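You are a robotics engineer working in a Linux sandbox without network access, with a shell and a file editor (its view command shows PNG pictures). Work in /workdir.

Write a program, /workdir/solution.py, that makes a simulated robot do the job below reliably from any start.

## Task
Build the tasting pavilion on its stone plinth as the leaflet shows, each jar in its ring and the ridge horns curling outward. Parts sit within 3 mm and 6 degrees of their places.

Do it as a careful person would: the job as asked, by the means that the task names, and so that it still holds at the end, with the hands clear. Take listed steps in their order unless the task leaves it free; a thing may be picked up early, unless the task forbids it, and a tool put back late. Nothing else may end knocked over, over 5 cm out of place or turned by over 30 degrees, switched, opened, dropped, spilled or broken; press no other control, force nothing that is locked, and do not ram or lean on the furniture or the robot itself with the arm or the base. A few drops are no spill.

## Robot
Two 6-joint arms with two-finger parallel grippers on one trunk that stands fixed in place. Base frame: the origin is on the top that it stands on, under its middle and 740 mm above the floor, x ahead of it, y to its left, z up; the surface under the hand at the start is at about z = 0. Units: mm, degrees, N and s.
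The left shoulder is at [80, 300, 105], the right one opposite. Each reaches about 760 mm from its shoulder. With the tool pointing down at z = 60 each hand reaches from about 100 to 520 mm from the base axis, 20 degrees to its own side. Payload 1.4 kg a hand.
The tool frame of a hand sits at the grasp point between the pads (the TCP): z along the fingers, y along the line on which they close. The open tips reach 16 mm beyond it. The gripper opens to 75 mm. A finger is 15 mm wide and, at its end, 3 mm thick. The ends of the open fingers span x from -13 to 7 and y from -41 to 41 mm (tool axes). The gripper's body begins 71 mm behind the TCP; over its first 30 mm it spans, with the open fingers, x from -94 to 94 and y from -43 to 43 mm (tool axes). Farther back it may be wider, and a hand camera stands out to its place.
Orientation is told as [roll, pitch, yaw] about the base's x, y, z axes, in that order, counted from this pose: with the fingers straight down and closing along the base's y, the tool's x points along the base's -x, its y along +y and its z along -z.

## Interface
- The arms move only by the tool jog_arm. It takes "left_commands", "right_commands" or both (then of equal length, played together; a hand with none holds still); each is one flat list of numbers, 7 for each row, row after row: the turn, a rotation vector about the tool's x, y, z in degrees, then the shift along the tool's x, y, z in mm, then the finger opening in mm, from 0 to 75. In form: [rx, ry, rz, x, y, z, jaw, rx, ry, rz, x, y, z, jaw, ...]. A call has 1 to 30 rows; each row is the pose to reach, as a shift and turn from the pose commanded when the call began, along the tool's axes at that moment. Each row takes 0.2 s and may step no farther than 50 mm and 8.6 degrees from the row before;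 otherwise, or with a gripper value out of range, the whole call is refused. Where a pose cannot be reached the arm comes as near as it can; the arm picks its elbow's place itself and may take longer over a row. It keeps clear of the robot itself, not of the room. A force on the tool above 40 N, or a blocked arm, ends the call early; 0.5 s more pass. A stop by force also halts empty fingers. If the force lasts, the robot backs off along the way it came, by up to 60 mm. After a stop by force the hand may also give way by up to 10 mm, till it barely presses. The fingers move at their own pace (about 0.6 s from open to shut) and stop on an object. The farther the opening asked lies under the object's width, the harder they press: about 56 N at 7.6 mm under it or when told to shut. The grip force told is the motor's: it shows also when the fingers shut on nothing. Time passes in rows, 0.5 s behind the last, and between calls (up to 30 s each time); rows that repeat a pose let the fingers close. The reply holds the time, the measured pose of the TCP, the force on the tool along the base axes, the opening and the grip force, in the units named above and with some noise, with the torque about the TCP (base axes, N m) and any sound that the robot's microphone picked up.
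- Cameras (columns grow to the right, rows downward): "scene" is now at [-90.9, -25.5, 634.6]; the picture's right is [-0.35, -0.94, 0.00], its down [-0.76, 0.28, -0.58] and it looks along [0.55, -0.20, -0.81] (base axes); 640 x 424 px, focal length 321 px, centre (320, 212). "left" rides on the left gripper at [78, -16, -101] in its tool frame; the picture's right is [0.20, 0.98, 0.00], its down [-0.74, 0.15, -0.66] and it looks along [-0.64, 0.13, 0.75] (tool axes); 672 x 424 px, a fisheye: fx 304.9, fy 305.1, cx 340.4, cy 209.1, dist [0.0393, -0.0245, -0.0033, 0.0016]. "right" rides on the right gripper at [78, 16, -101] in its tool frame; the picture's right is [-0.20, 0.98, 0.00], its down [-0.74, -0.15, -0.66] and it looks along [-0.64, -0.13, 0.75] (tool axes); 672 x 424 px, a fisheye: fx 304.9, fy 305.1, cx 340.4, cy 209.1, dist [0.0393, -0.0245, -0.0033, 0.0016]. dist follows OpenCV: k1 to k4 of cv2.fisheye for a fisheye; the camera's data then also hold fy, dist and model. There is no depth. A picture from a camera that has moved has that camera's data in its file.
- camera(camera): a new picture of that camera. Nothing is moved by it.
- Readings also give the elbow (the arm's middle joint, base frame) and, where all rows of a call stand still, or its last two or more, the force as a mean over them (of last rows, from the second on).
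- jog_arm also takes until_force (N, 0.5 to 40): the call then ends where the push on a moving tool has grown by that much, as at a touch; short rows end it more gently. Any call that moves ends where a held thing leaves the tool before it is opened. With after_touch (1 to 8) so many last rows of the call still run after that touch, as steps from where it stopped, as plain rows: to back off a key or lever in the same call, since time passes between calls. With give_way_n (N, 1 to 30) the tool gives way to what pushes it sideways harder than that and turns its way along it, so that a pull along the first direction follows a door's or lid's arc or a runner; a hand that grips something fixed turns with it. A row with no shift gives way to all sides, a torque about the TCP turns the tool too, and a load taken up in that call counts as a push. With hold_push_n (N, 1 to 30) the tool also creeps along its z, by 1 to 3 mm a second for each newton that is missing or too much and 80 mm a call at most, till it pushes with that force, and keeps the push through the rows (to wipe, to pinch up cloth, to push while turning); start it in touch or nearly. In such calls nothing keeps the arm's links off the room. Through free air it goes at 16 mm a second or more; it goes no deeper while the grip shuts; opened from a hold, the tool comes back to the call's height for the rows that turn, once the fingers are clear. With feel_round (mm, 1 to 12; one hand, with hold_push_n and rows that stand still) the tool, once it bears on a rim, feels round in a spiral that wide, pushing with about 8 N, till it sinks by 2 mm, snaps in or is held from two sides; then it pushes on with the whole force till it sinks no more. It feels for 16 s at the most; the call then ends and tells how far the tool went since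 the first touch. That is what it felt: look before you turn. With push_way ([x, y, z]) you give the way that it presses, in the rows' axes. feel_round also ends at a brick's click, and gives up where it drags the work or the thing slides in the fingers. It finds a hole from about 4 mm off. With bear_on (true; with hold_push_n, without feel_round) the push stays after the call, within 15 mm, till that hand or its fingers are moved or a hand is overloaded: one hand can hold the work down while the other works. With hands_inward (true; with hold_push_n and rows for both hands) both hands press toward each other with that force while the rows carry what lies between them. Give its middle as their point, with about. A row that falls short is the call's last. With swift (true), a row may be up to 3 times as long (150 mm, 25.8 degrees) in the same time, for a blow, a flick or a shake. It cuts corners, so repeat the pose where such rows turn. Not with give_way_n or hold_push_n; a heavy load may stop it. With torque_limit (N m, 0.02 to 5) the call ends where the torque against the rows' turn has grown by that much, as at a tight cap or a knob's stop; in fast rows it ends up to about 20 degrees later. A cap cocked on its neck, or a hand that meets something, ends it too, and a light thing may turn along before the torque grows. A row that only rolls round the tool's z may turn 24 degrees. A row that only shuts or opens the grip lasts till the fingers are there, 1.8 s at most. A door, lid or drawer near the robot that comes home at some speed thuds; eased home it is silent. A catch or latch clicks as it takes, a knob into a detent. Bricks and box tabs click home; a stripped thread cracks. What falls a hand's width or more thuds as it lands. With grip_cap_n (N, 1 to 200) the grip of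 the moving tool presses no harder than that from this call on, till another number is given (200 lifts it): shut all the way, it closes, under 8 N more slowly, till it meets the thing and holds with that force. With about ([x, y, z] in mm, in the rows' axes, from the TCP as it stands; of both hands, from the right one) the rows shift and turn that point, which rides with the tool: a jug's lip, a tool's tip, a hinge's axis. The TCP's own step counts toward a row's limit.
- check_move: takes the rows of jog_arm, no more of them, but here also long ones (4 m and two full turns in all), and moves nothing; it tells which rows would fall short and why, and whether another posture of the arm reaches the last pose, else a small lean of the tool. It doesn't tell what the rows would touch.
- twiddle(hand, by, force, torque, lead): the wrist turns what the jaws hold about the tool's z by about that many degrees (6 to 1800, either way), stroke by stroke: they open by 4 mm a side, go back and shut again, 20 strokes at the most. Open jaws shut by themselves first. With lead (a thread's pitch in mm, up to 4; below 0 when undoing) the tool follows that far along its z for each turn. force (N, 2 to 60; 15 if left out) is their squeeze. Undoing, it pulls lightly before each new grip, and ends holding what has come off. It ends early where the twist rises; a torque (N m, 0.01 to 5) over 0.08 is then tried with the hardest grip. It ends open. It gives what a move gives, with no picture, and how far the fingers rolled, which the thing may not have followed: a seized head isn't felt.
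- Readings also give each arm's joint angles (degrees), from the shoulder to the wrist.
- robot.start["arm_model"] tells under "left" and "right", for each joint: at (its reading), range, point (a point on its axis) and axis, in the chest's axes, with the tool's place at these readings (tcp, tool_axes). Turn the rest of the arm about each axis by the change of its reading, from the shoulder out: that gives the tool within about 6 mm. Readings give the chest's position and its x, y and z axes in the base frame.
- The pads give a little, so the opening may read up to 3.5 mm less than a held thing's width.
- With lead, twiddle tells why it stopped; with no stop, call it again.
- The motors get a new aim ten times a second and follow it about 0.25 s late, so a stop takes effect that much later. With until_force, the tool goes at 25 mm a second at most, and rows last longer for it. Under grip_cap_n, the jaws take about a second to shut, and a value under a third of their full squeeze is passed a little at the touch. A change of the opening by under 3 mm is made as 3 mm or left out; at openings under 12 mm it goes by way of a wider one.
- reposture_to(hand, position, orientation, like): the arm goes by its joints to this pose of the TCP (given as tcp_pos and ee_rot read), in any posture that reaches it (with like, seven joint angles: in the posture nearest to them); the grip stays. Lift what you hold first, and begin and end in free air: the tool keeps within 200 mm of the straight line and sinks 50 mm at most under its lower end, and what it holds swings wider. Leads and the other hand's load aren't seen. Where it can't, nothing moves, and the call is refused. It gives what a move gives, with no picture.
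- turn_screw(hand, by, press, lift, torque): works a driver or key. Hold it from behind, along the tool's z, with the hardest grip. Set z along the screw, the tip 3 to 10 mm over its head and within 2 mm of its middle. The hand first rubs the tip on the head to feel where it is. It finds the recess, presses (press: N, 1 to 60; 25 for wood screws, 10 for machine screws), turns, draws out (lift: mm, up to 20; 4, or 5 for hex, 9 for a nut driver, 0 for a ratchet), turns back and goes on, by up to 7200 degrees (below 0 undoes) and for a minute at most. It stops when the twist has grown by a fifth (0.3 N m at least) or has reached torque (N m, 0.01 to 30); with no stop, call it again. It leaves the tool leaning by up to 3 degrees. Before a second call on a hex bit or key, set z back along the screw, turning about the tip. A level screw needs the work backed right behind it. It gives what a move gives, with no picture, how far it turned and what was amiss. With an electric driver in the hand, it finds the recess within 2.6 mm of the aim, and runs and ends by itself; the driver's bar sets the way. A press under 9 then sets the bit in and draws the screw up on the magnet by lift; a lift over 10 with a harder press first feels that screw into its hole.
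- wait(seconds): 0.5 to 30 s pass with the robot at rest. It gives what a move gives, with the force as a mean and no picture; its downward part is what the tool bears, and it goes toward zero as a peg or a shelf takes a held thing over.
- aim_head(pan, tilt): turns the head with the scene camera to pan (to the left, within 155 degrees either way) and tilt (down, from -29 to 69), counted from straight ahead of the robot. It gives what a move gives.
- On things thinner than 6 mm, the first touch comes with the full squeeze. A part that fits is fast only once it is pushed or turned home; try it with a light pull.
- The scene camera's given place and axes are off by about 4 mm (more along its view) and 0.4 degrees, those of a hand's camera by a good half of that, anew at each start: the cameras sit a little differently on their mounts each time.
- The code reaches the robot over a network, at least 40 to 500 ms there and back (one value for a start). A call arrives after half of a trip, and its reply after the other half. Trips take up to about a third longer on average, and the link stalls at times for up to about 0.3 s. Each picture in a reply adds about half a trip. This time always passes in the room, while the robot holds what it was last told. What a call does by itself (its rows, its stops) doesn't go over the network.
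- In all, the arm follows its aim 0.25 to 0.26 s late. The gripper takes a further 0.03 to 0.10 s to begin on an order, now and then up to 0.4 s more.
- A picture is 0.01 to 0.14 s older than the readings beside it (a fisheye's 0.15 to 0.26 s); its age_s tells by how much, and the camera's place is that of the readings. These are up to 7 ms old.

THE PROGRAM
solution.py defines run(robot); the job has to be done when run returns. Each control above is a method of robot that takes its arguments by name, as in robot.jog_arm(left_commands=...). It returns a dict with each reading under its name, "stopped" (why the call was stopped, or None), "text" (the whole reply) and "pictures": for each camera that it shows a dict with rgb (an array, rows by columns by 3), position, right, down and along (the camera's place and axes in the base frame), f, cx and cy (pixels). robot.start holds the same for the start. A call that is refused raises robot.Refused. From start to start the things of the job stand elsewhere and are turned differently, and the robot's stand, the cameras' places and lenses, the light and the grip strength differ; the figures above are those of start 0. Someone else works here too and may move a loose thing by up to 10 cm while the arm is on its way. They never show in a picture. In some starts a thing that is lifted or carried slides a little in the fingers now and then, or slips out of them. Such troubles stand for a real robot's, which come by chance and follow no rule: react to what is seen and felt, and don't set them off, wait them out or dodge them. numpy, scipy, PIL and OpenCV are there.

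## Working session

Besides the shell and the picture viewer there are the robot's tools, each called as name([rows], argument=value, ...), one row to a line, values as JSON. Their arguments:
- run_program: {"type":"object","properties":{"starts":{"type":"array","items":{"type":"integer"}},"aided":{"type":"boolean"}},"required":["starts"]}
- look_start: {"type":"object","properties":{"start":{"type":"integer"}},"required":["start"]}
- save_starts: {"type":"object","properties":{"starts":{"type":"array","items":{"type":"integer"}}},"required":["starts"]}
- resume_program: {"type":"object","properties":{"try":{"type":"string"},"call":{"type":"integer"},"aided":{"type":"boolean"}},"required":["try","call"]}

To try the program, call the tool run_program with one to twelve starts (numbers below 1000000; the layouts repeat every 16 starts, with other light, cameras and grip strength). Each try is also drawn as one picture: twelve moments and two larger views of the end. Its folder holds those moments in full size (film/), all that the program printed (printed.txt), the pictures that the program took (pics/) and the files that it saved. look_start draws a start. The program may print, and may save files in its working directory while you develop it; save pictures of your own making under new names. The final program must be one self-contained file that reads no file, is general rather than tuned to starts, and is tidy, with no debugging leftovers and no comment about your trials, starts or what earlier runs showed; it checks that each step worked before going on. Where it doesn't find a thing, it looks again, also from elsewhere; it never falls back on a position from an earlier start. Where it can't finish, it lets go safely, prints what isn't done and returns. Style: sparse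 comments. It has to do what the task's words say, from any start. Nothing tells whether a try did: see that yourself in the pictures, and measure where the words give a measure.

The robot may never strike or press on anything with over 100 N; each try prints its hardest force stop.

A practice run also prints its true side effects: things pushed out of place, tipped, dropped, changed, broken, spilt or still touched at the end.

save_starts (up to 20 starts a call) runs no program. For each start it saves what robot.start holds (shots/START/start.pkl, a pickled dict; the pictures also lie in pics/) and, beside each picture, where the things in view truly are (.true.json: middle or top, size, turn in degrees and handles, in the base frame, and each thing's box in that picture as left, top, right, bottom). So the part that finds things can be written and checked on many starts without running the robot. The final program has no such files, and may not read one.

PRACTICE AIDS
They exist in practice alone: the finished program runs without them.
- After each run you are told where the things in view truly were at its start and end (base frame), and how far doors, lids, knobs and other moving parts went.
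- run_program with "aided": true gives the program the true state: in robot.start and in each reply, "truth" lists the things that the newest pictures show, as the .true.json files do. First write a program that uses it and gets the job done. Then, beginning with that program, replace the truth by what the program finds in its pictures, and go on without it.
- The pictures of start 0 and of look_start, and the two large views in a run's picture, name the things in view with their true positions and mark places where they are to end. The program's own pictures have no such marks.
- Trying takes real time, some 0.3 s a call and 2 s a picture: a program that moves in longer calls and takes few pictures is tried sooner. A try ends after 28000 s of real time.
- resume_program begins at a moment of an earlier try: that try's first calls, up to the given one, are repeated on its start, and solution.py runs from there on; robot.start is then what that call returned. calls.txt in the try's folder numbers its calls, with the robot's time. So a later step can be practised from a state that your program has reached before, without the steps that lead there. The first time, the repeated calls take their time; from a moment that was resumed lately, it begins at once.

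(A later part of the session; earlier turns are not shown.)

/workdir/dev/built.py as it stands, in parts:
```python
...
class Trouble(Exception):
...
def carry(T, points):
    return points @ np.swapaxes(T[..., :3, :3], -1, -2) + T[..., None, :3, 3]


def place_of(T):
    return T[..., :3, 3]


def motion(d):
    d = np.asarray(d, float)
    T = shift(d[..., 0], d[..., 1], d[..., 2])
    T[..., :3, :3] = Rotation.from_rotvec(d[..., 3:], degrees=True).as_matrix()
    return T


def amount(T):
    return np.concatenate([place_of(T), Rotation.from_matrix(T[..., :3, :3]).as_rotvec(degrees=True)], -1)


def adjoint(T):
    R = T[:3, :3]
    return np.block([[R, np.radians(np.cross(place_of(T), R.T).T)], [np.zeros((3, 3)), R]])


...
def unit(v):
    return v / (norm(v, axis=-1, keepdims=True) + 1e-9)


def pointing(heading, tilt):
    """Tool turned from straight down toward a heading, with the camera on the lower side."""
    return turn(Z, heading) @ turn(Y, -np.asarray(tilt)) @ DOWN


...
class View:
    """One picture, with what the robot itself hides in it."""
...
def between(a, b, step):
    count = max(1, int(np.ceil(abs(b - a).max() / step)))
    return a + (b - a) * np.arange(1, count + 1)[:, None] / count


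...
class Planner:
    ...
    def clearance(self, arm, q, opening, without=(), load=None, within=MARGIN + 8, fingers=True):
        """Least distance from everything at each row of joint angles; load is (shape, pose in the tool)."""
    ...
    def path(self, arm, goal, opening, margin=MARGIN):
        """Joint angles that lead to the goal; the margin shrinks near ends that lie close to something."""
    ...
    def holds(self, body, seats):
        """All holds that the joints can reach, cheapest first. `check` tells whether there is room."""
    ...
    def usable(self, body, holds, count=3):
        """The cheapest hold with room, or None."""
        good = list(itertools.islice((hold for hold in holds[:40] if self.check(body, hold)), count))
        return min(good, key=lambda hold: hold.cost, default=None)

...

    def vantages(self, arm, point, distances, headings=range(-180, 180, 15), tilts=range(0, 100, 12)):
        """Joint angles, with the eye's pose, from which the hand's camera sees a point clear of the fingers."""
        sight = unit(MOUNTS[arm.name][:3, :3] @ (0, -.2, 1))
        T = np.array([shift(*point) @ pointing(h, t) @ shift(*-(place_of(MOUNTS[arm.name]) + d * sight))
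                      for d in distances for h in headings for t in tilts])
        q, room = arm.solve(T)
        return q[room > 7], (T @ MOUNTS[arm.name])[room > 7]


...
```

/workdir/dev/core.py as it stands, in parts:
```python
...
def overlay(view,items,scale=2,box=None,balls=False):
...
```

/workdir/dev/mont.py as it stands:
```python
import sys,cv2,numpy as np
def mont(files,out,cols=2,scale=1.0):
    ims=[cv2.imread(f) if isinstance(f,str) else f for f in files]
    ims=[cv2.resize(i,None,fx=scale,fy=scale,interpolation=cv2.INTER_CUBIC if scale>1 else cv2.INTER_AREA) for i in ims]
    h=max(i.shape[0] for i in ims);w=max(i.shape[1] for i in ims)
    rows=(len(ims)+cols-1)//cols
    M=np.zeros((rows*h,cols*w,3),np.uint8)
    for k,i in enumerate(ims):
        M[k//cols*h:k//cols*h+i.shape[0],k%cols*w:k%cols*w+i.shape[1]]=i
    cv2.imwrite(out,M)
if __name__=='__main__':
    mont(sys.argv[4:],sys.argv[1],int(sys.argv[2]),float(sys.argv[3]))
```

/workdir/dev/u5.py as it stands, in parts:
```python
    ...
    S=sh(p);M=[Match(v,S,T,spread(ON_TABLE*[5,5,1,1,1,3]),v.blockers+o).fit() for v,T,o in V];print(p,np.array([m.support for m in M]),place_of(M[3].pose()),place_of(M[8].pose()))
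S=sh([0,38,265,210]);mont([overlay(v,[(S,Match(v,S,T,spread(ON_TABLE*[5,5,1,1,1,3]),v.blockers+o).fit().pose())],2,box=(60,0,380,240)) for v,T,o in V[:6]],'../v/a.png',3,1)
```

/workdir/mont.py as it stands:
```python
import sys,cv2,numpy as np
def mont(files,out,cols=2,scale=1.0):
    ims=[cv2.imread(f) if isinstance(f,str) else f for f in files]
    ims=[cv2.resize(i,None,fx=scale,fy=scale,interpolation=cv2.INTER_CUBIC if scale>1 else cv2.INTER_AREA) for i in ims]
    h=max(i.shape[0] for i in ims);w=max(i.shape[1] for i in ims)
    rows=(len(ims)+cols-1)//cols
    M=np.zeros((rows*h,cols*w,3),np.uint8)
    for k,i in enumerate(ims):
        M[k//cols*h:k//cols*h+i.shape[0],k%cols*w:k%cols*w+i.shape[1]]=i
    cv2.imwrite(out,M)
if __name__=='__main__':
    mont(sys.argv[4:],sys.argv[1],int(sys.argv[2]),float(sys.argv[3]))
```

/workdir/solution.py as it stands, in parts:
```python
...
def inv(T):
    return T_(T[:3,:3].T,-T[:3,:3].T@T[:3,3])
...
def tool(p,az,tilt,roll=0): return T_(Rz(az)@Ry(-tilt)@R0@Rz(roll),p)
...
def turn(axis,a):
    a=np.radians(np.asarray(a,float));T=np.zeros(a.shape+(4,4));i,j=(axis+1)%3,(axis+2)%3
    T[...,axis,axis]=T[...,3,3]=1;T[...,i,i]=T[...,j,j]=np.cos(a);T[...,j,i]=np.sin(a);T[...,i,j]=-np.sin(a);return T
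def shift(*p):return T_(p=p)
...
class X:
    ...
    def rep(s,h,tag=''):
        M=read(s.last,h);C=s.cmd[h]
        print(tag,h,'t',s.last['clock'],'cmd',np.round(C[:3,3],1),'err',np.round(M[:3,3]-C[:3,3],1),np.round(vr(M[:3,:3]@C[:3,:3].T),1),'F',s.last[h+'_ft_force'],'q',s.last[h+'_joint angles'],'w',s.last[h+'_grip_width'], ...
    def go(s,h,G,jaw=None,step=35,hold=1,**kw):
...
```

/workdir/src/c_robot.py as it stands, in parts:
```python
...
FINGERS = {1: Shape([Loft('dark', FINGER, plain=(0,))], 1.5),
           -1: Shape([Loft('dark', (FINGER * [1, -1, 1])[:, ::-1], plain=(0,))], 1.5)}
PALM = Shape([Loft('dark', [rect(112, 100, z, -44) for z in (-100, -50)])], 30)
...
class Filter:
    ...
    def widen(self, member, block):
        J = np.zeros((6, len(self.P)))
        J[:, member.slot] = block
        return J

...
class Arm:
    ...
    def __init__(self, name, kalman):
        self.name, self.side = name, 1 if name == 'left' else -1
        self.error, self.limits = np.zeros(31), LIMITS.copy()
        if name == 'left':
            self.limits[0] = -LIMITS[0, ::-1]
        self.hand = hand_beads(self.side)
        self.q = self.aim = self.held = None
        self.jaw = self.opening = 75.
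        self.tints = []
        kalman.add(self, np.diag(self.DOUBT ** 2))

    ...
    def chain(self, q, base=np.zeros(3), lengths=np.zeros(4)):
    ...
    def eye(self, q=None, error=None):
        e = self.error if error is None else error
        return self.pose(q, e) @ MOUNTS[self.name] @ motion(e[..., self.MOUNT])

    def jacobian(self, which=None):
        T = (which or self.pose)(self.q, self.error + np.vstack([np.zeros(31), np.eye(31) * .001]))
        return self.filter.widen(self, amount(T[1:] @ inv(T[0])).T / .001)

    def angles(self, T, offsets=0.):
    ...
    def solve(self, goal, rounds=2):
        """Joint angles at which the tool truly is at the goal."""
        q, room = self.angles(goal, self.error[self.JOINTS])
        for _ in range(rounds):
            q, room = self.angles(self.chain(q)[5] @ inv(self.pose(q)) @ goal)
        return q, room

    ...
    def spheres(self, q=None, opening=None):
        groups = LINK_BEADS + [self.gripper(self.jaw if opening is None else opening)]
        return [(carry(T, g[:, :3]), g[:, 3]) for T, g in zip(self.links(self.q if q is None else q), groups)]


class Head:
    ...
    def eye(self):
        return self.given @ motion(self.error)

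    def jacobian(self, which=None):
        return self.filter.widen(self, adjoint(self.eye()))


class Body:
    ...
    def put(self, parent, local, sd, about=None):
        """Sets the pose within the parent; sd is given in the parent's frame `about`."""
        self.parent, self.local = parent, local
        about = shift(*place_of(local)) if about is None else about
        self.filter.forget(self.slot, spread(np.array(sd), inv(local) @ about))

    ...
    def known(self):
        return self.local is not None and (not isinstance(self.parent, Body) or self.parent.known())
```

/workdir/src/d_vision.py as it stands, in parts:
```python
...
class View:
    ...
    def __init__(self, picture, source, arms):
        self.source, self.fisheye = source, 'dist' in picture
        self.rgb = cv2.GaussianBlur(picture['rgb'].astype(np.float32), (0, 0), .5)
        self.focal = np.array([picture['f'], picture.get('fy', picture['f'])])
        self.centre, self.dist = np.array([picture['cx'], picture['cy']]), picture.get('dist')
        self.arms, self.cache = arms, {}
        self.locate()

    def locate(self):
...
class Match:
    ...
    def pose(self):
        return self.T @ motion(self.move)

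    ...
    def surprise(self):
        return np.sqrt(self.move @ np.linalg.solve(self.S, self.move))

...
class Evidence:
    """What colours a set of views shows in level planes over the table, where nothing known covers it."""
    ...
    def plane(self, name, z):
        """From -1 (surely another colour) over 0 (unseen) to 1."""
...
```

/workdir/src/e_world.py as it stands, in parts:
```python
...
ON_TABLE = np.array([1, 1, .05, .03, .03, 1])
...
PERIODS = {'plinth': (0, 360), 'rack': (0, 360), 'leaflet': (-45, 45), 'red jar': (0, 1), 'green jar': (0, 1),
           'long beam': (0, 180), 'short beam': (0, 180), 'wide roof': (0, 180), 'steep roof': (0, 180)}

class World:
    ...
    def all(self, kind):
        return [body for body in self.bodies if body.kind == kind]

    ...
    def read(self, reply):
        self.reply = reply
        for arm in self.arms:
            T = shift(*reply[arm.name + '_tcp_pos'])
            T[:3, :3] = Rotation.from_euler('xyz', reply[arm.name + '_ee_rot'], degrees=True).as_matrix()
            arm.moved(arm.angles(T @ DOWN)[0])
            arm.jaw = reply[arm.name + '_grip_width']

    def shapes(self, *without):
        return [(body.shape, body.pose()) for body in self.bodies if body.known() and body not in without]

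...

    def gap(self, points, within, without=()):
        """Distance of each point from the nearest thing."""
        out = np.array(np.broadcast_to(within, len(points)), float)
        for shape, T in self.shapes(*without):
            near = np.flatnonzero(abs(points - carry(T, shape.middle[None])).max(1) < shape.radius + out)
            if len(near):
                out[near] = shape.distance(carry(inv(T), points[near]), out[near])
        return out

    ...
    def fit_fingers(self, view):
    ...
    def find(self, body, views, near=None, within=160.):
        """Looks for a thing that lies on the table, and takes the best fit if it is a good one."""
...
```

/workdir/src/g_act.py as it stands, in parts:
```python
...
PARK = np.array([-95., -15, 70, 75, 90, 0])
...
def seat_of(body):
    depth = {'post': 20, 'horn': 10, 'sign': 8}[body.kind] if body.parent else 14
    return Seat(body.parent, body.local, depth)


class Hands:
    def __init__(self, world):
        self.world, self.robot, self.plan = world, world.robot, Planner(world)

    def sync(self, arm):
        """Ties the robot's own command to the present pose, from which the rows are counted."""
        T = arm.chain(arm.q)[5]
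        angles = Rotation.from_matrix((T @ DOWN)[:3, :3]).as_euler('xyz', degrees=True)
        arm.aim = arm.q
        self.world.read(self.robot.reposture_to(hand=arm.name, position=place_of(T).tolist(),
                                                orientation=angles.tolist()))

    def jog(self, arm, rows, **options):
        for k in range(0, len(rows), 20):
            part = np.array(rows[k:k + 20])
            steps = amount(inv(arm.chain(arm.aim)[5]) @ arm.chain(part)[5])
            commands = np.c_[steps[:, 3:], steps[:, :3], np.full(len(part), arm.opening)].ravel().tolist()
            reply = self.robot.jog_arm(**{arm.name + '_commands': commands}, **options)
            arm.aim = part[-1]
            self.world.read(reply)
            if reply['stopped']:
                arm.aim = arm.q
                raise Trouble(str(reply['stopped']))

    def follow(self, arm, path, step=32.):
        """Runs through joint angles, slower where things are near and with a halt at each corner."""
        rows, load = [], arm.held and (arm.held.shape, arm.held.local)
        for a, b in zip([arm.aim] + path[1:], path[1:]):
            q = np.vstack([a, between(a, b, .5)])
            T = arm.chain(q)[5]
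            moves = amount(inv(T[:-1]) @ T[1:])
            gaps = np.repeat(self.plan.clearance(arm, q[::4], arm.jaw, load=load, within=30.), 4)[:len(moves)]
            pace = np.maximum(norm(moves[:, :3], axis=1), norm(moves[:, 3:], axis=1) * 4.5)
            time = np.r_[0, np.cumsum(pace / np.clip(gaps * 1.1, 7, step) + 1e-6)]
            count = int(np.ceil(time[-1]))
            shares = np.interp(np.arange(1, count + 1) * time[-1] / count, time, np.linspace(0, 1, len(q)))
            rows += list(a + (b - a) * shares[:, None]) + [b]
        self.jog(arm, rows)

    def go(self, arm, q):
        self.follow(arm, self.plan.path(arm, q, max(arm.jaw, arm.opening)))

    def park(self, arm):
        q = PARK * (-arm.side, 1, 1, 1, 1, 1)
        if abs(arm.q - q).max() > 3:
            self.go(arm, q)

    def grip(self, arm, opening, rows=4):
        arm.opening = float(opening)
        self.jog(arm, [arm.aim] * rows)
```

```bash
cd /workdir && python - <<'E'
import re
def sub(f,a,b,n=1):
    s=open(f).read();assert s.count(a)>=1,(f,a);open(f,'w').write(s.replace(a,b,n))
sub('src/c_robot.py',"""        self.jaw = self.opening = 75.
""","""        self.jaw = self.opening = 75.
        self.bias, self.play, self.way = np.zeros(6), np.array([.1, .12, .1, .12, .2, .18]), np.zeros(6)
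""")
sub('src/d_vision.py',"""        self.arms, self.cache = arms, {}
        self.locate()
""","""        self.postures, self.cache = [(arm, arm.q, arm.jaw) for arm in arms], {}
        self.locate()
""")
sub('src/d_vision.py',"""        for arm in self.arms:
            T = arm.pose()
            self.blockers += [(FINGERS[s], T @ shift(y=s * arm.jaw / 2)) for s in FINGERS] + [(PALM, T)]
            *links, (centres, radii) = arm.spheres()
""","""        for arm, q, jaw in self.postures:
            T = arm.pose(q)
            self.blockers += [(FINGERS[s], T @ shift(y=s * jaw / 2)) for s in FINGERS] + [(PALM, T)]
            *links, (centres, radii) = arm.spheres(q, jaw)
""")
s=open('src/g_act.py').read()
s=s[:s.index('class Hands:')]+'''class Hands:
    """Moves the arms. A joint comes to rest short of its aim by its bias and, the way it went, its play."""

    def __init__(self, world):
        self.world, self.robot, self.plan = world, world.robot, Planner(world)

    def sync(self, arm):
        """Ties the robot's own command to the present pose, from which the rows are counted."""
        T = arm.chain(arm.q + arm.bias)[5]
        angles = Rotation.from_matrix((T @ DOWN)[:3, :3]).as_euler('xyz', degrees=True)
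        aim = arm.q + arm.bias
        self.world.read(self.robot.reposture_to(hand=arm.name, position=place_of(T).tolist(),
                                                orientation=angles.tolist()))
        arm.aim = aim

    def jog(self, arm, aims, **options):
        for k in range(0, len(aims), 24):
            part = np.array(aims[k:k + 24])
            steps = amount(inv(arm.chain(arm.aim)[5]) @ arm.chain(part)[5])
            commands = np.c_[steps[:, 3:], steps[:, :3], np.full(len(part), arm.opening)].ravel().tolist()
            reply = self.robot.jog_arm(**{arm.name + '_commands': commands}, **options)
            self.world.read(reply)
            arm.aim = part[-1]
            if reply['stopped'] or abs(arm.aim - arm.q).max() > 4:
                self.sync(arm)
                raise Trouble(str(reply['stopped'] or 'the arm fell short'))

    def steer(self, arm, rows, learn=True, **options):
        """Aims so that the readings follow the rows."""
        start, aims = arm.q, []
        for before, q in zip([start, *rows], rows):
            arm.way = np.where(abs(q - before) > .03, np.sign(q - before), arm.way)
            aims.append(q + arm.bias + arm.play * arm.way)
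        self.jog(arm, aims + aims[-1:], **options)
        if learn:
            arm.bias = (arm.bias + .8 * (rows[-1] - arm.q)).clip(-2, 2)

    def follow(self, arm, path, step=32.):
        """Runs through joint angles, slower where things are near and with a halt at each corner."""
        rows, load = [], arm.held and (arm.held.shape, arm.held.local)
        for a, b in zip(path, path[1:]):
            q = np.vstack([a, between(a, b, .5)])
            T = arm.chain(q)[5]
            moves = amount(inv(T[:-1]) @ T[1:])
            gaps = np.repeat(self.plan.clearance(arm, q[::4], arm.jaw, load=load, within=30.), 4)[:len(moves)]
            pace = np.maximum(norm(moves[:, :3], axis=1), norm(moves[:, 3:], axis=1) * 4.5)
            time = np.r_[0, np.cumsum(pace / np.clip(gaps * 1.1, 7, step) + 1e-6)]
            count = int(np.ceil(time[-1]))
            shares = np.interp(np.arange(1, count + 1) * time[-1] / count, time, np.linspace(0, 1, len(q)))
            rows += list(a + (b - a) * shares[:, None]) + [b]
        self.steer(arm, rows)

    def go(self, arm, q, margin=MARGIN):
        self.follow(arm, self.plan.path(arm, q, max(arm.jaw, arm.opening), margin))

    def park(self, arm):
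        q = PARK * (-arm.side, 1, 1, 1, 1, 1)
        if abs(arm.q - q).max() > 3:
            self.go(arm, q)

    def glide(self, arm, goal, step=6., learn=True):
        """Moves the tool along a straight line."""
        start = arm.pose()
        move = amount(inv(start) @ goal)
        count = max(1, int(np.ceil(max(norm(move[:3]), 3 * norm(move[3:])) / step)))
        q, room = arm.solve(start @ motion(np.outer(np.arange(1, count + 1) / count, move)))
        if room.min() < -.5:
            raise Trouble('out of reach')
        self.steer(arm, q, learn)

    def settle(self, arm, goal, points=np.zeros((1, 3)), within=.4, tries=4):
        """Brings these points of the tool to where the goal has them."""
        for _ in range(tries):
            if norm(carry(goal, points) - carry(arm.pose(), points), axis=1).max() < within:
                break
            self.glide(arm, goal)

    def grip(self, arm, opening):
        if opening != arm.opening:
            arm.opening = float(opening)
            self.jog(arm, [arm.aim] * 4)

    def feel_play(self, arm):
        q, lags = arm.q, []
        for offset in 2, 0, -2, 0:
            self.jog(arm, [q + arm.bias + offset] * 2)
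            lags.append(arm.aim - arm.q)
        arm.play = ((lags[0] - lags[1] - lags[2] + lags[3]) / 4).clip(.03, .8)


'''
open('src/g_act.py','w').write(s)
open('src/h_build.py','w').write('''# ---------------------------------------------------------------- the job

class Builder:
    def __init__(self, robot):
        self.world = World(robot)
        self.hands = Hands(self.world)
        self.plan = self.hands.plan

    def survey(self):
        world, hands, pictures = self.world, self.hands, self.world.robot.start['pictures']
        views = [world.picture(world.head, pictures['scene'])]
        for arm in world.arms:
            world.fit_fingers(world.picture(arm, pictures[arm.name]))
            hands.sync(arm)
            hands.follow(arm, [arm.q, np.r_[arm.q[0], PARK[1:]]])
        views.append(world.picture(world.head))
        for arm in world.arms:
            hands.follow(arm, [arm.q, PARK * (-arm.side, 1, 1, 1, 1, 1)])
        views.append(world.picture(world.head))
        for body in world.bodies:
            if body.local is None:
                world.find(body, views)
        world.map_table(views)

    def calibrate(self, arm, targets):
        """Looks at the targets from the postures whose errors are least known."""
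        world = self.world
        for k, target in enumerate(targets):
            margin = 50. if k < 2 else 30.
            point = carry(target.pose(), target.shape.middle[None])[0]
            q, eyes = self.plan.vantages(arm, point, (300, 340) if k < 1 else (200, 250, 300), tilts=range(0, 70, 12))
            ok = self.plan.clearance(arm, q, 75., within=margin + 1) > margin
            q = q[ok & (abs(q[:, 4] - 90) < 50)]
            if len(q):
                q = RANDOM.permutation(q)[:40]
                doubt = [arm.doubt(angles, target) for angles in q]
                self.hands.go(arm, q[np.argmax(doubt) if k else np.argmin(abs(q[:, 4:] - (90, 0)).sum(1))], margin)
                view = world.look(arm, [target])
                if k < 3:
                    world.fit_fingers(view)
        self.hands.feel_play(arm)
        self.hands.park(arm)


''')
sub('src/c_robot.py',"""    def jacobian(self, which=None):
        T = (which or self.pose)(self.q, self.error + np.vstack([np.zeros(31), np.eye(31) * .001]))
        return self.filter.widen(self, amount(T[1:] @ inv(T[0])).T / .001)
""",'''    def jacobian(self, which=None, q=None):
        T = (which or self.pose)(q, self.error + np.vstack([np.zeros(31), np.eye(31) * .001]))
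        return self.filter.widen(self, amount(T[1:] @ inv(T[0])).T / .001)

    def doubt(self, q, body):
        """How little is known of where the tool is beside the body."""
        A = adjoint(inv(self.pose(q))) @ (self.jacobian(q=q) - body.jacobian())
        return np.sqrt(np.diag(A @ self.filter.P @ A.T) @ [1, 1, 1, 4, 4, 4])
''')
sub('src/e_world.py',"""    def gap(self, points""",'''    def map_table(self, views):
        """The table is what looks like it all around the robot, and whatever that encloses."""
        bare = cv2.erode(np.uint8(Evidence(views, self.shapes()).plane('table', 0) > .3), np.ones((5, 5)))
        _, labels, stats, _ = cv2.connectedComponentsWithStats(bare)
        cells = np.argwhere(labels == 1 + stats[1:, cv2.CC_STAT_AREA].argmax())
        self.table = cv2.fillConvexPoly(bare * 0, cv2.convexHull(cells[:, ::-1].astype(np.int32)), 1) > 0

    def gap(self, points''')
E
cat > dev/rec.py <<'E'

# ---- dev only
import pickle, time, traceback, io
np.set_printoptions(precision=2, suppress=True, linewidth=190)
LOG = []
class Tap:
    def __init__(s, robot):
        s.r, s.start, s.Refused, s.n, s.truth, s.clock = robot, robot.start, robot.Refused, 0, robot.start.get('truth'), 0
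    def __getattr__(s, name):
        def call(**kw):
            r = getattr(s.r, name)(**kw)
            s.n += 1
            s.clock = r.get('clock', s.clock)
            if name == 'camera': s.truth = r.get('truth')
            if r.get('stopped'): print('   STOP', s.n, name, r['stopped'], [l for l in r['text'].split('\n') if not l.startswith(('left_', 'right_', 'chest', 'head', 'clock'))])
            return r
        return call
def state(W):
    return dict(q=[a.q for a in W.arms], jaw=[a.jaw for a in W.arms], err=[a.error.copy() for a in W.arms], head=(W.head.given, W.head.error.copy()),
                bodies=[(b.kind, b.pose() if b.known() else None, getattr(b.parent, 'kind', getattr(b.parent, 'name', None)), b.local) for b in W.bodies])
_picture = World.picture
def picture(W, source, picture=None):
    picture = picture or W.robot.camera(camera=source.name)['pictures'][source.name]
    v = _picture(W, source, picture)
    LOG.append(dict(n=W.robot.n, cam=source.name, pic=dict(picture), truth=W.robot.truth, pre=state(W), tag=TAG[0]))
    return v
World.picture = picture
TAG = ['']
_look = World.look
def look(W, source, first=(), picture=None):
    t = time.process_time()
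    v = _look(W, source, first, picture)
    LOG[-1]['post'] = state(W)
    print(f'  look {len(LOG)-1} n{W.robot.n} {source.name} {time.process_time()-t:.1f}s', ' '.join(f"{b.kind[:4]}{'' if m.used else '!'}({m.size:.0f},{m.support:.2f},{m.colour:.2f},{m.surprise():.1f})" for b, m in v.matches.items() if b in first or (m.size > 20 and not m.used)))
    return v
World.look = look
def dump():
    pickle.dump(LOG, open('log.pkl', 'wb'))
E
cat > dev/x1.py <<'E'

def grab(B, body, hold):
    W, H, arm = B.world, B.hands, hold.arm
    H.grip(arm, hold.grip.opening)
    H.go(arm, arm.solve(hold.tool() @ shift(*hold.exit))[0])
    W.look(arm, [body])
    hold.seat.local = body.local
    H.glide(arm, hold.tool() @ shift(*hold.exit * .4))
    W.look(arm, [body])
    hold.seat.local = body.local
    H.glide(arm, hold.tool())
    H.settle(arm, hold.tool())
    W.look(arm, [body])
    print('at', amount(inv(hold.tool()) @ arm.pose()), W.reply[arm.name + '_ft_force'])
    H.grip(arm, 0)
    print('gripped', body.kind, arm.jaw, amount(inv(hold.tool()) @ arm.pose()), W.reply[arm.name + '_ft_force'])
    body.put(arm, inv(arm.pose()) @ body.pose(), [.7, .5, .7, .5, 1, .5])
    arm.held = body
    H.glide(arm, hold.tool(hold.seat.depth + 4))
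    W.look(arm, [body])

def run(robot):
    B = Builder(Tap(robot)); W, H, P = B.world, B.hands, B.plan
    try:
        B.survey()
        for b in W.bodies: print(b.kind, amount(b.pose()) if b.known() else None)
        R, L = W.arms
        B.calibrate(R, [W.plinth] * 5 + [W.rack] + [W.all('wide roof')[0], W.all('steep roof')[0]])
        print(R.error, R.play, R.bias)
        B.calibrate(L, [W.rack, W.plinth, W.rack, W.plinth, W.rack, W.plinth])
        print(L.error, L.play, L.bias)
        W.look(W.head)
        for b in W.bodies: print(b.kind, amount(b.pose()) if b.known() else None)
        T = shift(330, -300, 150) @ pointing(0, 30)
        H.go(R, R.solve(T)[0])
        for d in [(0,0,0)]*3+[(1,0,0)]*2+[(1,1,0)]*2+[(1,1,-1)]*2+[(-1,0,0)]*2+[(0,0,-z) for z in range(3,25,3)]+[(0,0,0)]*2:
            G = shift(*d) @ T; H.glide(R, G)
            print(d, place_of(R.pose()) - place_of(G), amount(inv(G) @ R.pose())[3:], R.bias, W.reply['right_ft_force'])
        for kind in ('wide roof', 'steep roof'):
            body = W.all(kind)[0]; TAG[0] = kind
            parent, local = body.parent, body.local
            hold = P.usable(body, [h for h in P.holds(body, [seat_of(body)]) if h.arm is R and h.grip.width > 20])
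            grab(B, body, hold)
            for yaw, tip in ((0, 0), (40, 0), (0, 25)):
                best = None
                for a in (0, 90, 180, 270):
                    G = shift(400, -170, 170) @ turn(X, tip) @ turn(Z, a + yaw + 15) @ inv(body.local)
                    q, room = R.solve(G)
                    if room > 2 and P.clearance(R, q, R.jaw, load=(body.shape, body.local))[0] > 15 and (best is None or room > best[0]): best = room, q
                if best is None: print('no pose', yaw, tip); continue
                H.go(R, best[1]); W.look(R, [body])
                point = place_of(body.pose())
                q, eyes = P.vantages(L, point, (150, 190, 230), range(-180, 0, 15), range(90, 175, 10))
                ok = P.clearance(L, q, 75.) > 20; q, eyes = q[ok], eyes[ok]
                el = unit(point - place_of(eyes)) @ body.pose()[:3, 2]
                print('vantages', len(q), np.sort(el)[-3:])
                for i in np.argsort(-el)[[0, 3, 10]] if len(q) > 10 else np.argsort(-el)[:2]:
                    try:
                        H.go(L, q[i]); W.look(L, [body])
                    except Trouble as e: print(e)
                H.park(L)
            H.go(R, R.solve(hold.tool(18))[0]); H.glide(R, hold.tool(0)); print('down', W.reply['right_ft_force'], amount(inv(hold.tool()) @ R.pose()))
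            H.grip(R, hold.grip.opening); R.held = None; body.put(None, body.pose(), ON_TABLE)
            H.glide(R, hold.tool() @ shift(*hold.exit)); W.look(R, [body])
        body = W.all('horn')[0]; TAG[0] = 'horn'
        hold = P.usable(body, [h for h in P.holds(body, [seat_of(body)]) if h.arm is R])
        grab(B, body, hold)
        for yaw in (0, 90, 45):
            for tip in (0, 20, -20):
                G = shift(400, -170, 170) @ turn(Y, tip) @ turn(Z, yaw) @ pointing(0, 40)
                q, room = R.solve(G)
                if room > 2: break
            else: continue
            H.go(R, q); W.look(R, [body])
            point = carry(body.pose(), np.array([[0, 0, 12.]]))[0]
            q, eyes = P.vantages(L, point, (150, 170), range(-180, 180, 15), range(60, 160, 10))
            ok = P.clearance(L, q, 75.) > 15; q, eyes = q[ok], eyes[ok]
            el = abs(unit(point - place_of(eyes)) @ body.pose()[:3, 0])
            for i in (np.argmax(el), np.argmin(el)) if len(q) else ():
                try:
                    H.go(L, q[i]); W.look(L, [body])
                except Trouble as e: print(e)
            H.park(L)
    except Exception:
        traceback.print_exc()
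    dump()
E
cat > mk.sh <<'E'
#!/bin/bash
cd /workdir; cat src/[a-z]_*.py dev/rec.py dev/$1.py > solution.py; python -m pyflakes solution.py 2>/dev/null | head; python -c "import solution"
E
chmod +x mk.sh; ./mk.sh x1
```

```text
(no output)
```

run_program(starts=[0], aided=true)

```text
start 0: the program ran to its end; ended at 231 s after 104 calls; force stops 0; side effects: joglo eaves is still touched; picture: runs/007_start0/film.png
truly, at the start (base frame, mm): teak post middle [294.0, 128.0, 79.0], turned -90.0 degrees; teak post middle [295.0, 68.0, 79.0], turned -90.0 degrees; teak post middle [295.0, 8.0, 79.0], turned -90.0 degrees; teak post middle [295.0, -52.0, 79.0], turned -90.0 degrees; jam tasting jar middle [503.0, -306.0, 32.0], turned 1.0 degrees; choco tasting jar middle [581.0, -364.0, 32.0], turned -53.0 degrees; long beam middle [403.0, 8.0, 6.0], turned -90.0 degrees; long beam middle [149.0, 156.0, 6.0], turned 92.0 degrees; short beam middle [479.0, 34.0, 6.0], turned 86.0 degrees; short beam middle [400.0, -119.0, 6.0], turned 5.0 degrees; wide roof middle [297.0, -621.0, 31.0], turned 168.0 degrees; steep roof middle [562.0, -542.0, 37.0], turned 64.0 degrees; ridge horn middle [245.0, -13.0, 27.0], turned -90.0 degrees; ridge horn middle [245.0, -68.0, 27.0], turned -90.0 degrees; tasting sign middle [242.0, 98.0, 35.0], turned -90.0 degrees; stone plinth middle [307.0, -300.0, 21.0], turned -90.0 degrees
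truly, at the end (base frame, mm): teak post middle [294.0, 128.0, 79.0], turned -90.0 degrees; teak post middle [295.0, 68.0, 79.0], turned -90.0 degrees; teak post middle [295.0, 8.0, 79.0], turned -90.0 degrees; teak post middle [295.0, -52.0, 79.0], turned -90.0 degrees; jam tasting jar middle [503.0, -306.0, 32.0], turned 1.0 degrees; choco tasting jar middle [581.0, -364.0, 32.0], turned -53.0 degrees; long beam middle [403.0, 8.0, 6.0], turned -90.0 degrees; long beam middle [149.0, 156.0, 6.0], turned 92.0 degrees; short beam middle [479.0, 34.0, 6.0], turned 86.0 degrees; short beam middle [400.0, -119.0, 6.0], turned 5.0 degrees; wide roof middle [571.0, -548.0, 65.0], turned 153.0 degrees; steep roof middle [621.0, -572.0, 39.0], turned 64.0 degrees; ridge horn middle [245.0, -13.0, 27.0], turned -90.0 degrees; ridge horn middle [245.0, -68.0, 27.0], turned -90.0 degrees; tasting sign middle [242.0, 98.0, 35.0], turned -90.0 degrees; stone plinth middle [307.0, -300.0, 21.0], turned -90.0 degrees
7 -0.33] [ 0.02 -0.04 -0.17  0.4  -0.08  0.17] [-1.3, 0.7, -1.3]
(0, 0, -3) [-0.57  0.09  0.91] [-0.13  0.22  0.44] [ 0.16 -0.13  0.11  0.02  0.1  -0.07] [0.3, -0.4, 1.4]
(0, 0, -6) [-1.14  0.35  0.71] [ 0.14 -0.14 -0.35] [-0.05  0.15  0.03 -0.07 -0.12  0.03] [0.5, -0.7, 1.0]
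(0, 0, -9) [ 0.04  0.07 -0.39] [-0.07  0.03  0.18] [ 0.01  0.12 -0.   -0.03 -0.03 -0.06] [-1.0, 0.4, 1.5]
(0, 0, -12) [-0.94 -0.45 -0.25] [ 0.2   0.27 -0.51] [-0.11  0.08  0.05 -0.27 -0.26  0.25] [0.2, -0.6, 1.5]
(0, 0, -15) [-0.49 -0.2   0.42] [-0.18  0.2   0.7 ] [ 0.16  0.    0.23 -0.54  0.03 -0.08] [1.4, -0.3, 1.5]
(0, 0, -18) [ 0.48 -0.14 -0.39] [-0.11 -0.25 -0.44] [ 0.19  0.1   0.03 -0.24  0.13  0.3 ] [1.0, -1.0, 2.0]
(0, 0, -21) [ 0.53  0.74 -0.18] [0.08 0.04 0.26] [ 0.03 -0.04  0.1  -0.21 -0.02 -0.05] [-0.2, 0.3, 0.2]
(0, 0, -24) [-0.25 -0.24  0.53] [ 0.08 -0.04 -0.26] [-0.01  0.03  0.15 -0.29 -0.11  0.13] [-0.1, 0.4, 0.5]
(0, 0, 0) [ 0.83 -0.51 -2.01] [-0.07  0.02  0.52] [ 0.23 -0.11 -0.12  0.1   0.07 -0.08] [-0.7, -0.5, -2.1]
(0, 0, 0) [0.18 0.43 0.19] [ 0.15 -0.33 -0.53] [-0.04  0.09 -0.3   0.33 -0.19  0.11] [1.4, -1.3, -0.2]
  look 19 n76 right 0.2s wide!(380,0.26,0.83,2.6)
  look 20 n78 right 0.2s wide!(376,0.34,0.83,4.8)
  look 21 n84 right 0.2s wide!(378,0.32,0.83,4.9)
at [ -1.5    1.34 -12.19   0.36  -0.76  -0.2 ] [-2.9, 0.4, 15.3]
gripped wide roof 0.0 [ -5.41  -4.5  -11.42   1.8   -1.64  -0.81] [-1.6, 0.5, 11.6]
  look 22 n87 right 0.2s wide!(372,0.31,0.85,3.9)
no pose 0 0
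no pose 40 0
  look 23 n89 right 0.2s wide!(373,0.14,0.01,1.2)
vantages 0 []
down [0.2, -0.2, 0.2] [-0.18  1.37 -0.16 -0.24  0.14  0.15]
  look 24 n94 right 0.2s wide!(368,0.18,0.55,2.6)
  look 25 n97 right 0.2s stee!(250,0.10,0.28,0.4) wide!(35,0.03,1.00,0.3)
  look 26 n99 right 0.1s stee!(239,0.20,0.43,4.5)
Traceback (most recent call last):
  File "solution.py", line 1501, in run
    grab(B, body, hold)
    ~~~~^^^^^^^^^^^^^^^
  File "solution.py", line 1470, in grab
    H.settle(arm, hold.tool())
    ~~~~~~~~^^^^^^^^^^^^^^^^^^
  File "solution.py", line 1362, in settle
    self.glide(arm, goal)
    ~~~~~~~~~~^^^^^^^^^^^
  File "solution.py", line 1355, in glide
    self.steer(arm, q, learn)
    ~~~~~~~~~~^^^^^^^^^^^^^^^
  File "solution.py", line 1320, in steer
    self.jog(arm, aims + aims[-1:], **options)
    ~~~~~~~~^^^^^^^^^^^^^^^^^^^^^^^^^^^^^^^^^^
  File "solution.py", line 1312, in jog
    raise Trouble(str(reply['stopped'] or 'the arm fell short'))
<run_path>.Trouble: the arm fell short
```

```bash
cd /workdir && head -90 runs/007_start0/printed.txt | cut -c1-230
```

```text
plinth [ 318.85 -306.12   -0.      0.      0.     -0.09]
rack [278.38  35.4    0.     0.     0.    -0.04]
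leaflet [660.   -12.     0.     0.     0.     2.41]
wide roof [ 312.62 -638.71    0.     -0.     -0.     77.51]
steep roof [ 571.15 -550.49    0.      0.     -0.    155.49]
red jar [ 509.26 -315.53   -0.     -0.     -0.     -0.01]
green jar [ 588.79 -370.61   -0.     -0.     -0.     -1.27]
sign [250.42  95.42  10.     0.     0.    -0.04]
long beam [160.65 148.76   0.     0.     0.     1.85]
short beam [ 410.34 -126.07   -0.      0.      0.     94.82]
horn [253.31 -64.58  10.     0.     0.    -0.04]
long beam [413.12 -10.69  -0.     0.     0.   179.58]
short beam [488.94  25.27  -0.     0.     0.   175.97]
horn [253.35  -9.58  10.     0.     0.    -0.04]
post [303.32 -54.61  10.     0.     0.    -0.04]
post [303.36   5.39  10.     0.     0.    -0.04]
post [303.4   65.39  10.     0.     0.    -0.04]
post [303.44 125.39  10.     0.     0.    -0.04]
  look 5 n10 right 0.4s plin(943,0.74,0.96,2.9)
  look 6 n12 right 0.2s plin(942,0.73,0.93,3.8)
  look 7 n15 right 0.2s plin(941,0.68,0.91,3.3)
  look 8 n17 right 0.2s plin(932,0.75,0.94,2.4)
  look 9 n20 right 0.3s plin(957,0.68,0.93,0.7)
  look 10 n22 right 0.4s rack(599,0.53,0.86,3.0)
  look 11 n25 right 0.2s wide(423,0.62,0.91,3.6)
  look 12 n27 right 0.2s stee(169,0.72,0.95,2.0) wide!(41,0.23,1.00,2.0)
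[-0.47 -0.35  0.48  0.54 -0.68 -4.05  0.04 -0.02  0.31 10.19 -1.23  0.17  0.48 -0.34 -0.14  0.86  0.22 -0.28  0.48  0.87  0.69  3.93 -0.26  0.14 -0.01 -0.04  0.02 -0.03 -0.01 -0.03  0.04] [0.2  0.19 0.09 0.05 0.23 0.3 ] [ 0.1  -0.
  look 13 n35 left 0.3s rack(543,0.59,0.86,1.6)
  look 14 n37 left 0.3s rack(355,0.58,1.00,3.7) post!(29,0.65,1.00,6.1) post!(25,0.62,0.07,2.1) sign!(55,0.74,0.38,3.5)
  look 15 n40 left 0.3s plin(871,0.67,0.93,2.8)
  look 16 n42 left 0.3s rack(452,0.64,0.88,3.8)
  look 17 n44 left 0.2s plin(837,0.66,0.95,2.0)
[ 0.17  0.09 -1.98 -0.18 -0.47  2.46  0.04  0.36  0.63  2.23 -3.9   0.14  0.45  0.85  0.67 -0.51 -1.25  0.24  2.66 -1.7   1.51  1.34 -0.18  0.35  0.01 -0.   -0.    0.   -0.   -0.    0.  ] [0.16 0.41 0.05 0.29 0.31 0.25] [ 0.07  0.
  look 18 n51 scene 0.3s 
plinth [ 313.27 -304.01    0.05    0.01    0.01   -0.  ]
rack [275.16  34.12   0.    -0.     0.01   0.04]
leaflet [660.   -12.     0.     0.     0.     2.41]
wide roof [ 314.1  -638.48   -0.01    0.01   -0.01   78.56]
steep roof [ 566.65 -545.08   -0.02   -0.     -0.    153.86]
red jar [ 508.42 -310.72    0.01   -0.01   -0.01    5.34]
green jar [ 586.2  -368.68   -0.01   -0.01   -0.     -1.85]
sign [247.05  94.03  10.16  -0.1    0.57  -0.09]
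long beam [154.82 152.71   0.01  -0.    -0.     1.89]
short beam [ 405.7  -122.19    0.      0.     -0.     95.05]
horn [251.24 -66.74  10.21   0.12   0.1   -0.44]
long beam [408.73   4.93  -0.06  -0.     0.01 179.49]
short beam [485.13  28.52   0.03  -0.     0.01 175.98]
horn [250.52 -10.44  10.23  -0.74   0.33  -1.54]
post [301.84 -57.7   10.6    0.18   0.33  -1.05]
post [301.12   3.34  10.1    0.23   0.41  -2.34]
post [300.63  63.83  10.03   0.23   0.77  -0.5 ]
post [299.59 124.13  10.24   0.02   0.63   1.3 ]
(0, 0, 0) [ 0.27  0.07 -2.96] [-0.21  0.44 -0.32] [-0.   -0.21  0.07 -0.22 -0.03 -0.16] [0.0, 1.7, -0.9]
(0, 0, 0) [-0.22  0.76  1.27] [-0.19 -0.47 -0.1 ] [-0.06  0.14 -0.04 -0.09  0.09 -0.13] [0.3, -0.3, -0.4]
(0, 0, 0) [ 0.23 -0.83 -0.69] [0.27 0.16 0.27] [-0.01 -0.02 -0.02 -0.08 -0.1  -0.3 ] [-0.3, 0.9, -0.6]
(1, 0, 0) [-0.22  1.13 -0.98] [-0.09  0.26 -0.51] [-0.27 -0.16 -0.04 -0.13 -0.16 -0.12] [-0.6, 0.7, -1.1]
(1, 0, 0) [ 0.15 -1.01  1.28] [-0.05 -0.27  0.34] [ 0.03 -0.02  0.04 -0.13  0.03 -0.13] [0.2, 0.9, -0.5]
(1, 1, 0) [ 0.26 -0.08  0.78] [ 0.15 -0.24 -0.01] [-0.05  0.09  0.05 -0.07 -0.13 -0.18] [-0.3, -1.7, 0.3]
(1, 1, 0) [ 0.27 -0.56 -0.59] [-0.03  0.15 -0.25] [ 0.05 -0.07  0.09 -0.07 -0.06  0.11] [-1.2, 0.6, 0.4]
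(1, 1, -1) [0.24 0.61 0.5 ] [0.13 0.06 0.17] [-0.13 -0.18  0.27 -0.19 -0.26 -0.19] [-0.8, -0.6, 0.1]
(1, 1, -1) [-0.12 -0.33  0.67] [-0.3  -0.37 -0.1 ] [ 0.11  0.1   0.12 -0.03  0.1   0.1 ] [0.6, 1.1, -2.3]
(-1, 0, 0) [1.06 0.76 0.26] [-0.14 -0.47  0.15] [ 0.06  0.25 -0.05  0.37  0.17 -0.06] [1.3, -0.5, 0.9]
(-1, 0, 0) [-0.15 -0.94 -2.35] [ 0.29  0.47 -0.33] [ 0.02 -0.04 -0.17  0.4  -0.08  0.17] [-1.3, 0.7, -1.3]
(0, 0, -3) [-0.57  0.09  0.91] [-0.13  0.22  0.44] [ 0.16 -0.13  0.11  0.02  0.1  -0.07] [0.3, -0.4, 1.4]
(0, 0, -6) [-1.14  0.35  0.71] [ 0.14 -0.14 -0.35] [-0.05  0.15  0.03 -0.07 -0.12  0.03] [0.5, -0.7, 1.0]
(0, 0, -9) [ 0.04  0.07 -0.39] [-0.07  0.03  0.18] [ 0.01  0.12 -0.   -0.03 -0.03 -0.06] [-1.0, 0.4, 1.5]
(0, 0, -12) [-0.94 -0.45 -0.25] [ 0.2   0.27 -0.51] [-0.11  0.08  0.05 -0.27 -0.26  0.25] [0.2, -0.6, 1.5]
(0, 0, -15) [-0.49 -0.2   0.42] [-0.18  0.2   0.7 ] [ 0.16  0.    0.23 -0.54  0.03 -0.08] [1.4, -0.3, 1.5]
(0, 0, -18) [ 0.48 -0.14 -0.39] [-0.11 -0.25 -0.44] [ 0.19  0.1   0.03 -0.24  0.13  0.3 ] [1.0, -1.0, 2.0]
(0, 0, -21) [ 0.53  0.74 -0.18] [0.08 0.04 0.26] [ 0.03 -0.04  0.1  -0.21 -0.02 -0.05] [-0.2, 0.3, 0.2]
(0, 0, -24) [-0.25 -0.24  0.53] [ 0.08 -0.04 -0.26] [-0.01  0.03  0.15 -0.29 -0.11  0.13] [-0.1, 0.4, 0.5]
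(0, 0, 0) [ 0.83 -0.51 -2.01] [-0.07  0.02  0.52] [ 0.23 -0.11 -0.12  0.1   0.07 -0.08] [-0.7, -0.5, -2.1]
(0, 0, 0) [0.18 0.43 0.19] [ 0.15 -0.33 -0.53] [-0.04  0.09 -0.3   0.33 -0.19  0.11] [1.4, -1.3, -0.2]
  look 19 n76 right 0.2s wide!(380,0.26,0.83,2.6)
  look 20 n78 right 0.2s wide!(376,0.34,0.83,4.8)
  look 21 n84 right 0.2s wide!(378,0.32,0.83,4.9)
at [ -1.5    1.34 -12.19   0.36  -0.76  -0.2 ] [-2.9, 0.4, 15.3]
gripped wide roof 0.0 [ -5.41  -4.5  -11.42   1.8   -1.64  -0.81] [-1.6, 0.5, 11.6]
  look 22 n87 right 0.2s wide!(372,0.31,0.85,3.9)
no pose 0 0
no pose 40 0
  look 23 n89 right 0.2s wide!(373,0.14,0.01,1.2)
vantages 0 []
down [0.2, -0.2, 0.2] [-0.18  1.37 -0.16 -0.24  0.14  0.15]
  look 24 n94 right 0.2s wide!(368,0.18,0.55,2.6)
  look 25 n97 right 0.2s stee!(250,0.10,0.28,0.4) wide!(35,0.03,1.00,0.3)
  look 26 n99 right 0.1s stee!(239,0.20,0.43,4.5)
Traceback (most recent call last):
  File "solution.py", line 1501, in run
    grab(B, body, hold)
```

```bash
cd /workdir/dev && cat >> core.py <<'E'
class R_:pass
def restore(e,which='pre',W=None):
    if W is None:
        r=R_();r.start=pickle.load(open('/workdir/shots/0/start.pkl','rb'));W=World(r)
    s=e.get(which,e['pre'])
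    for a,q,j,er in zip(W.arms,s['q'],s['jaw'],s['err']):a.q,a.jaw,a.error=q,j,er.copy()
    W.head.given,W.head.error=s['head']
    for b,(k,T,p,l) in zip(W.bodies,s['bodies']):b.parent,b.local=None,T
    src={'scene':W.head,'right':W.arms[0],'left':W.arms[1]}[e['cam']]
    return W,View(e['pic'],src,W.arms)
def show(L,idx,out='../v/a.png',which='post',scale=1.4,cols=2,box=None):
    o=[]
    for i in idx:
        W,v=restore(L[i],which);im=overlay(v,W.shapes(),scale if not box else int(scale),box);cv2.putText(im,str(i),(5,20),0,.7,(0,255,255),2);o.append(im)
    mont(o,out,cols)
def load(run):return pickle.load(open(glob.glob(f'/workdir/runs/{run:03d}_*/log.pkl')[0],'rb'))
E
python -c "
from core import *
L=load(7);show(L,[4,11,19,20])"
```

```text
(no output)
```

View /workdir/v/a.png

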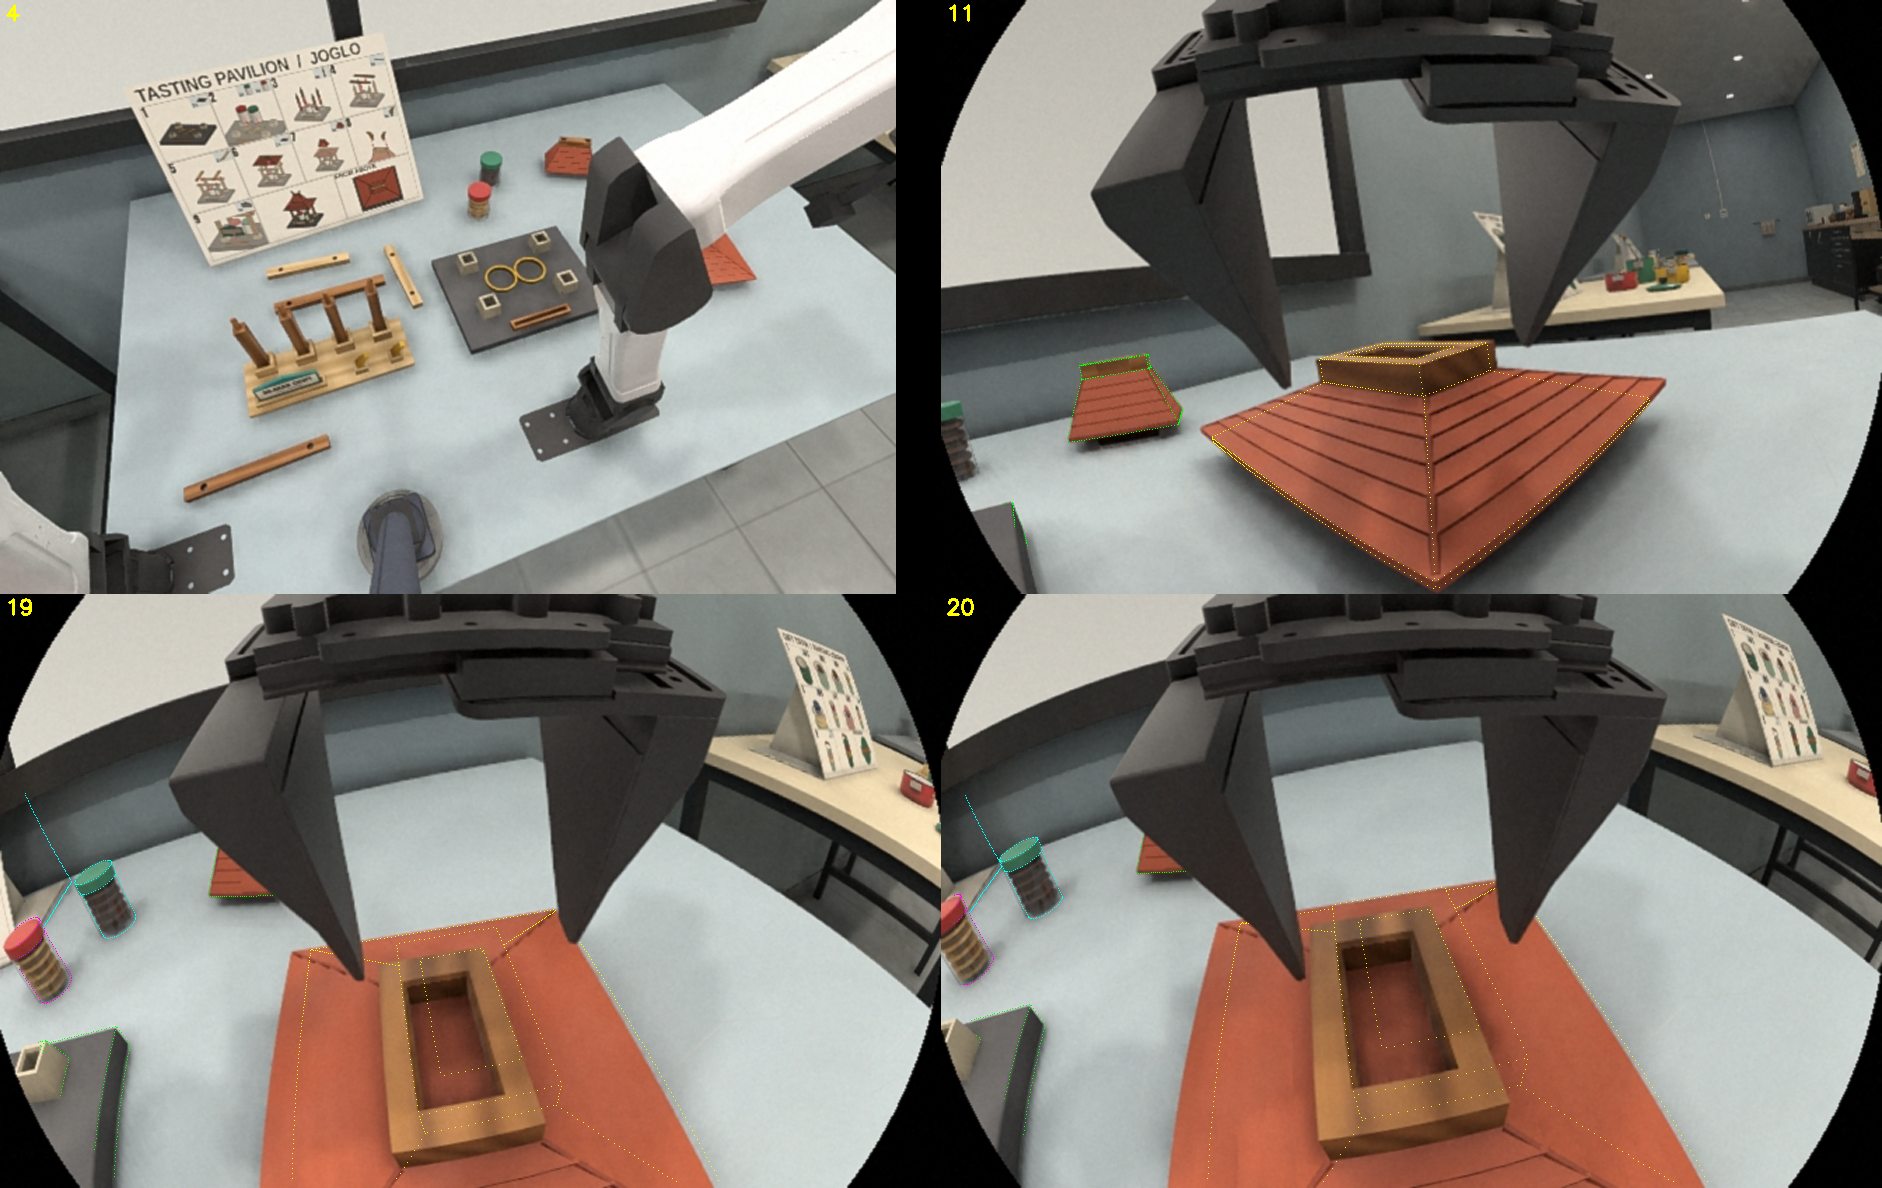

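```bash
cd /workdir/dev && python -c "
from core import *
L=load(7)
def crop(i,x,y,w,h,s):
    im=L[i]['pic']['rgb'][::-1,::-1,::-1][y:y+h,x:x+w];im=((im/255.)**.6*255).astype(np.uint8);return cv2.resize(im,None,fx=s,fy=s,interpolation=cv2.INTER_CUBIC)
mont([crop(20,240,200,220,220,4),crop(11,70,230,147,110,6),crop(12,200,180,293,220,3),crop(14,150,180,293,220,3)],'../v/a.png',2)"
```

```text
(no output)
```

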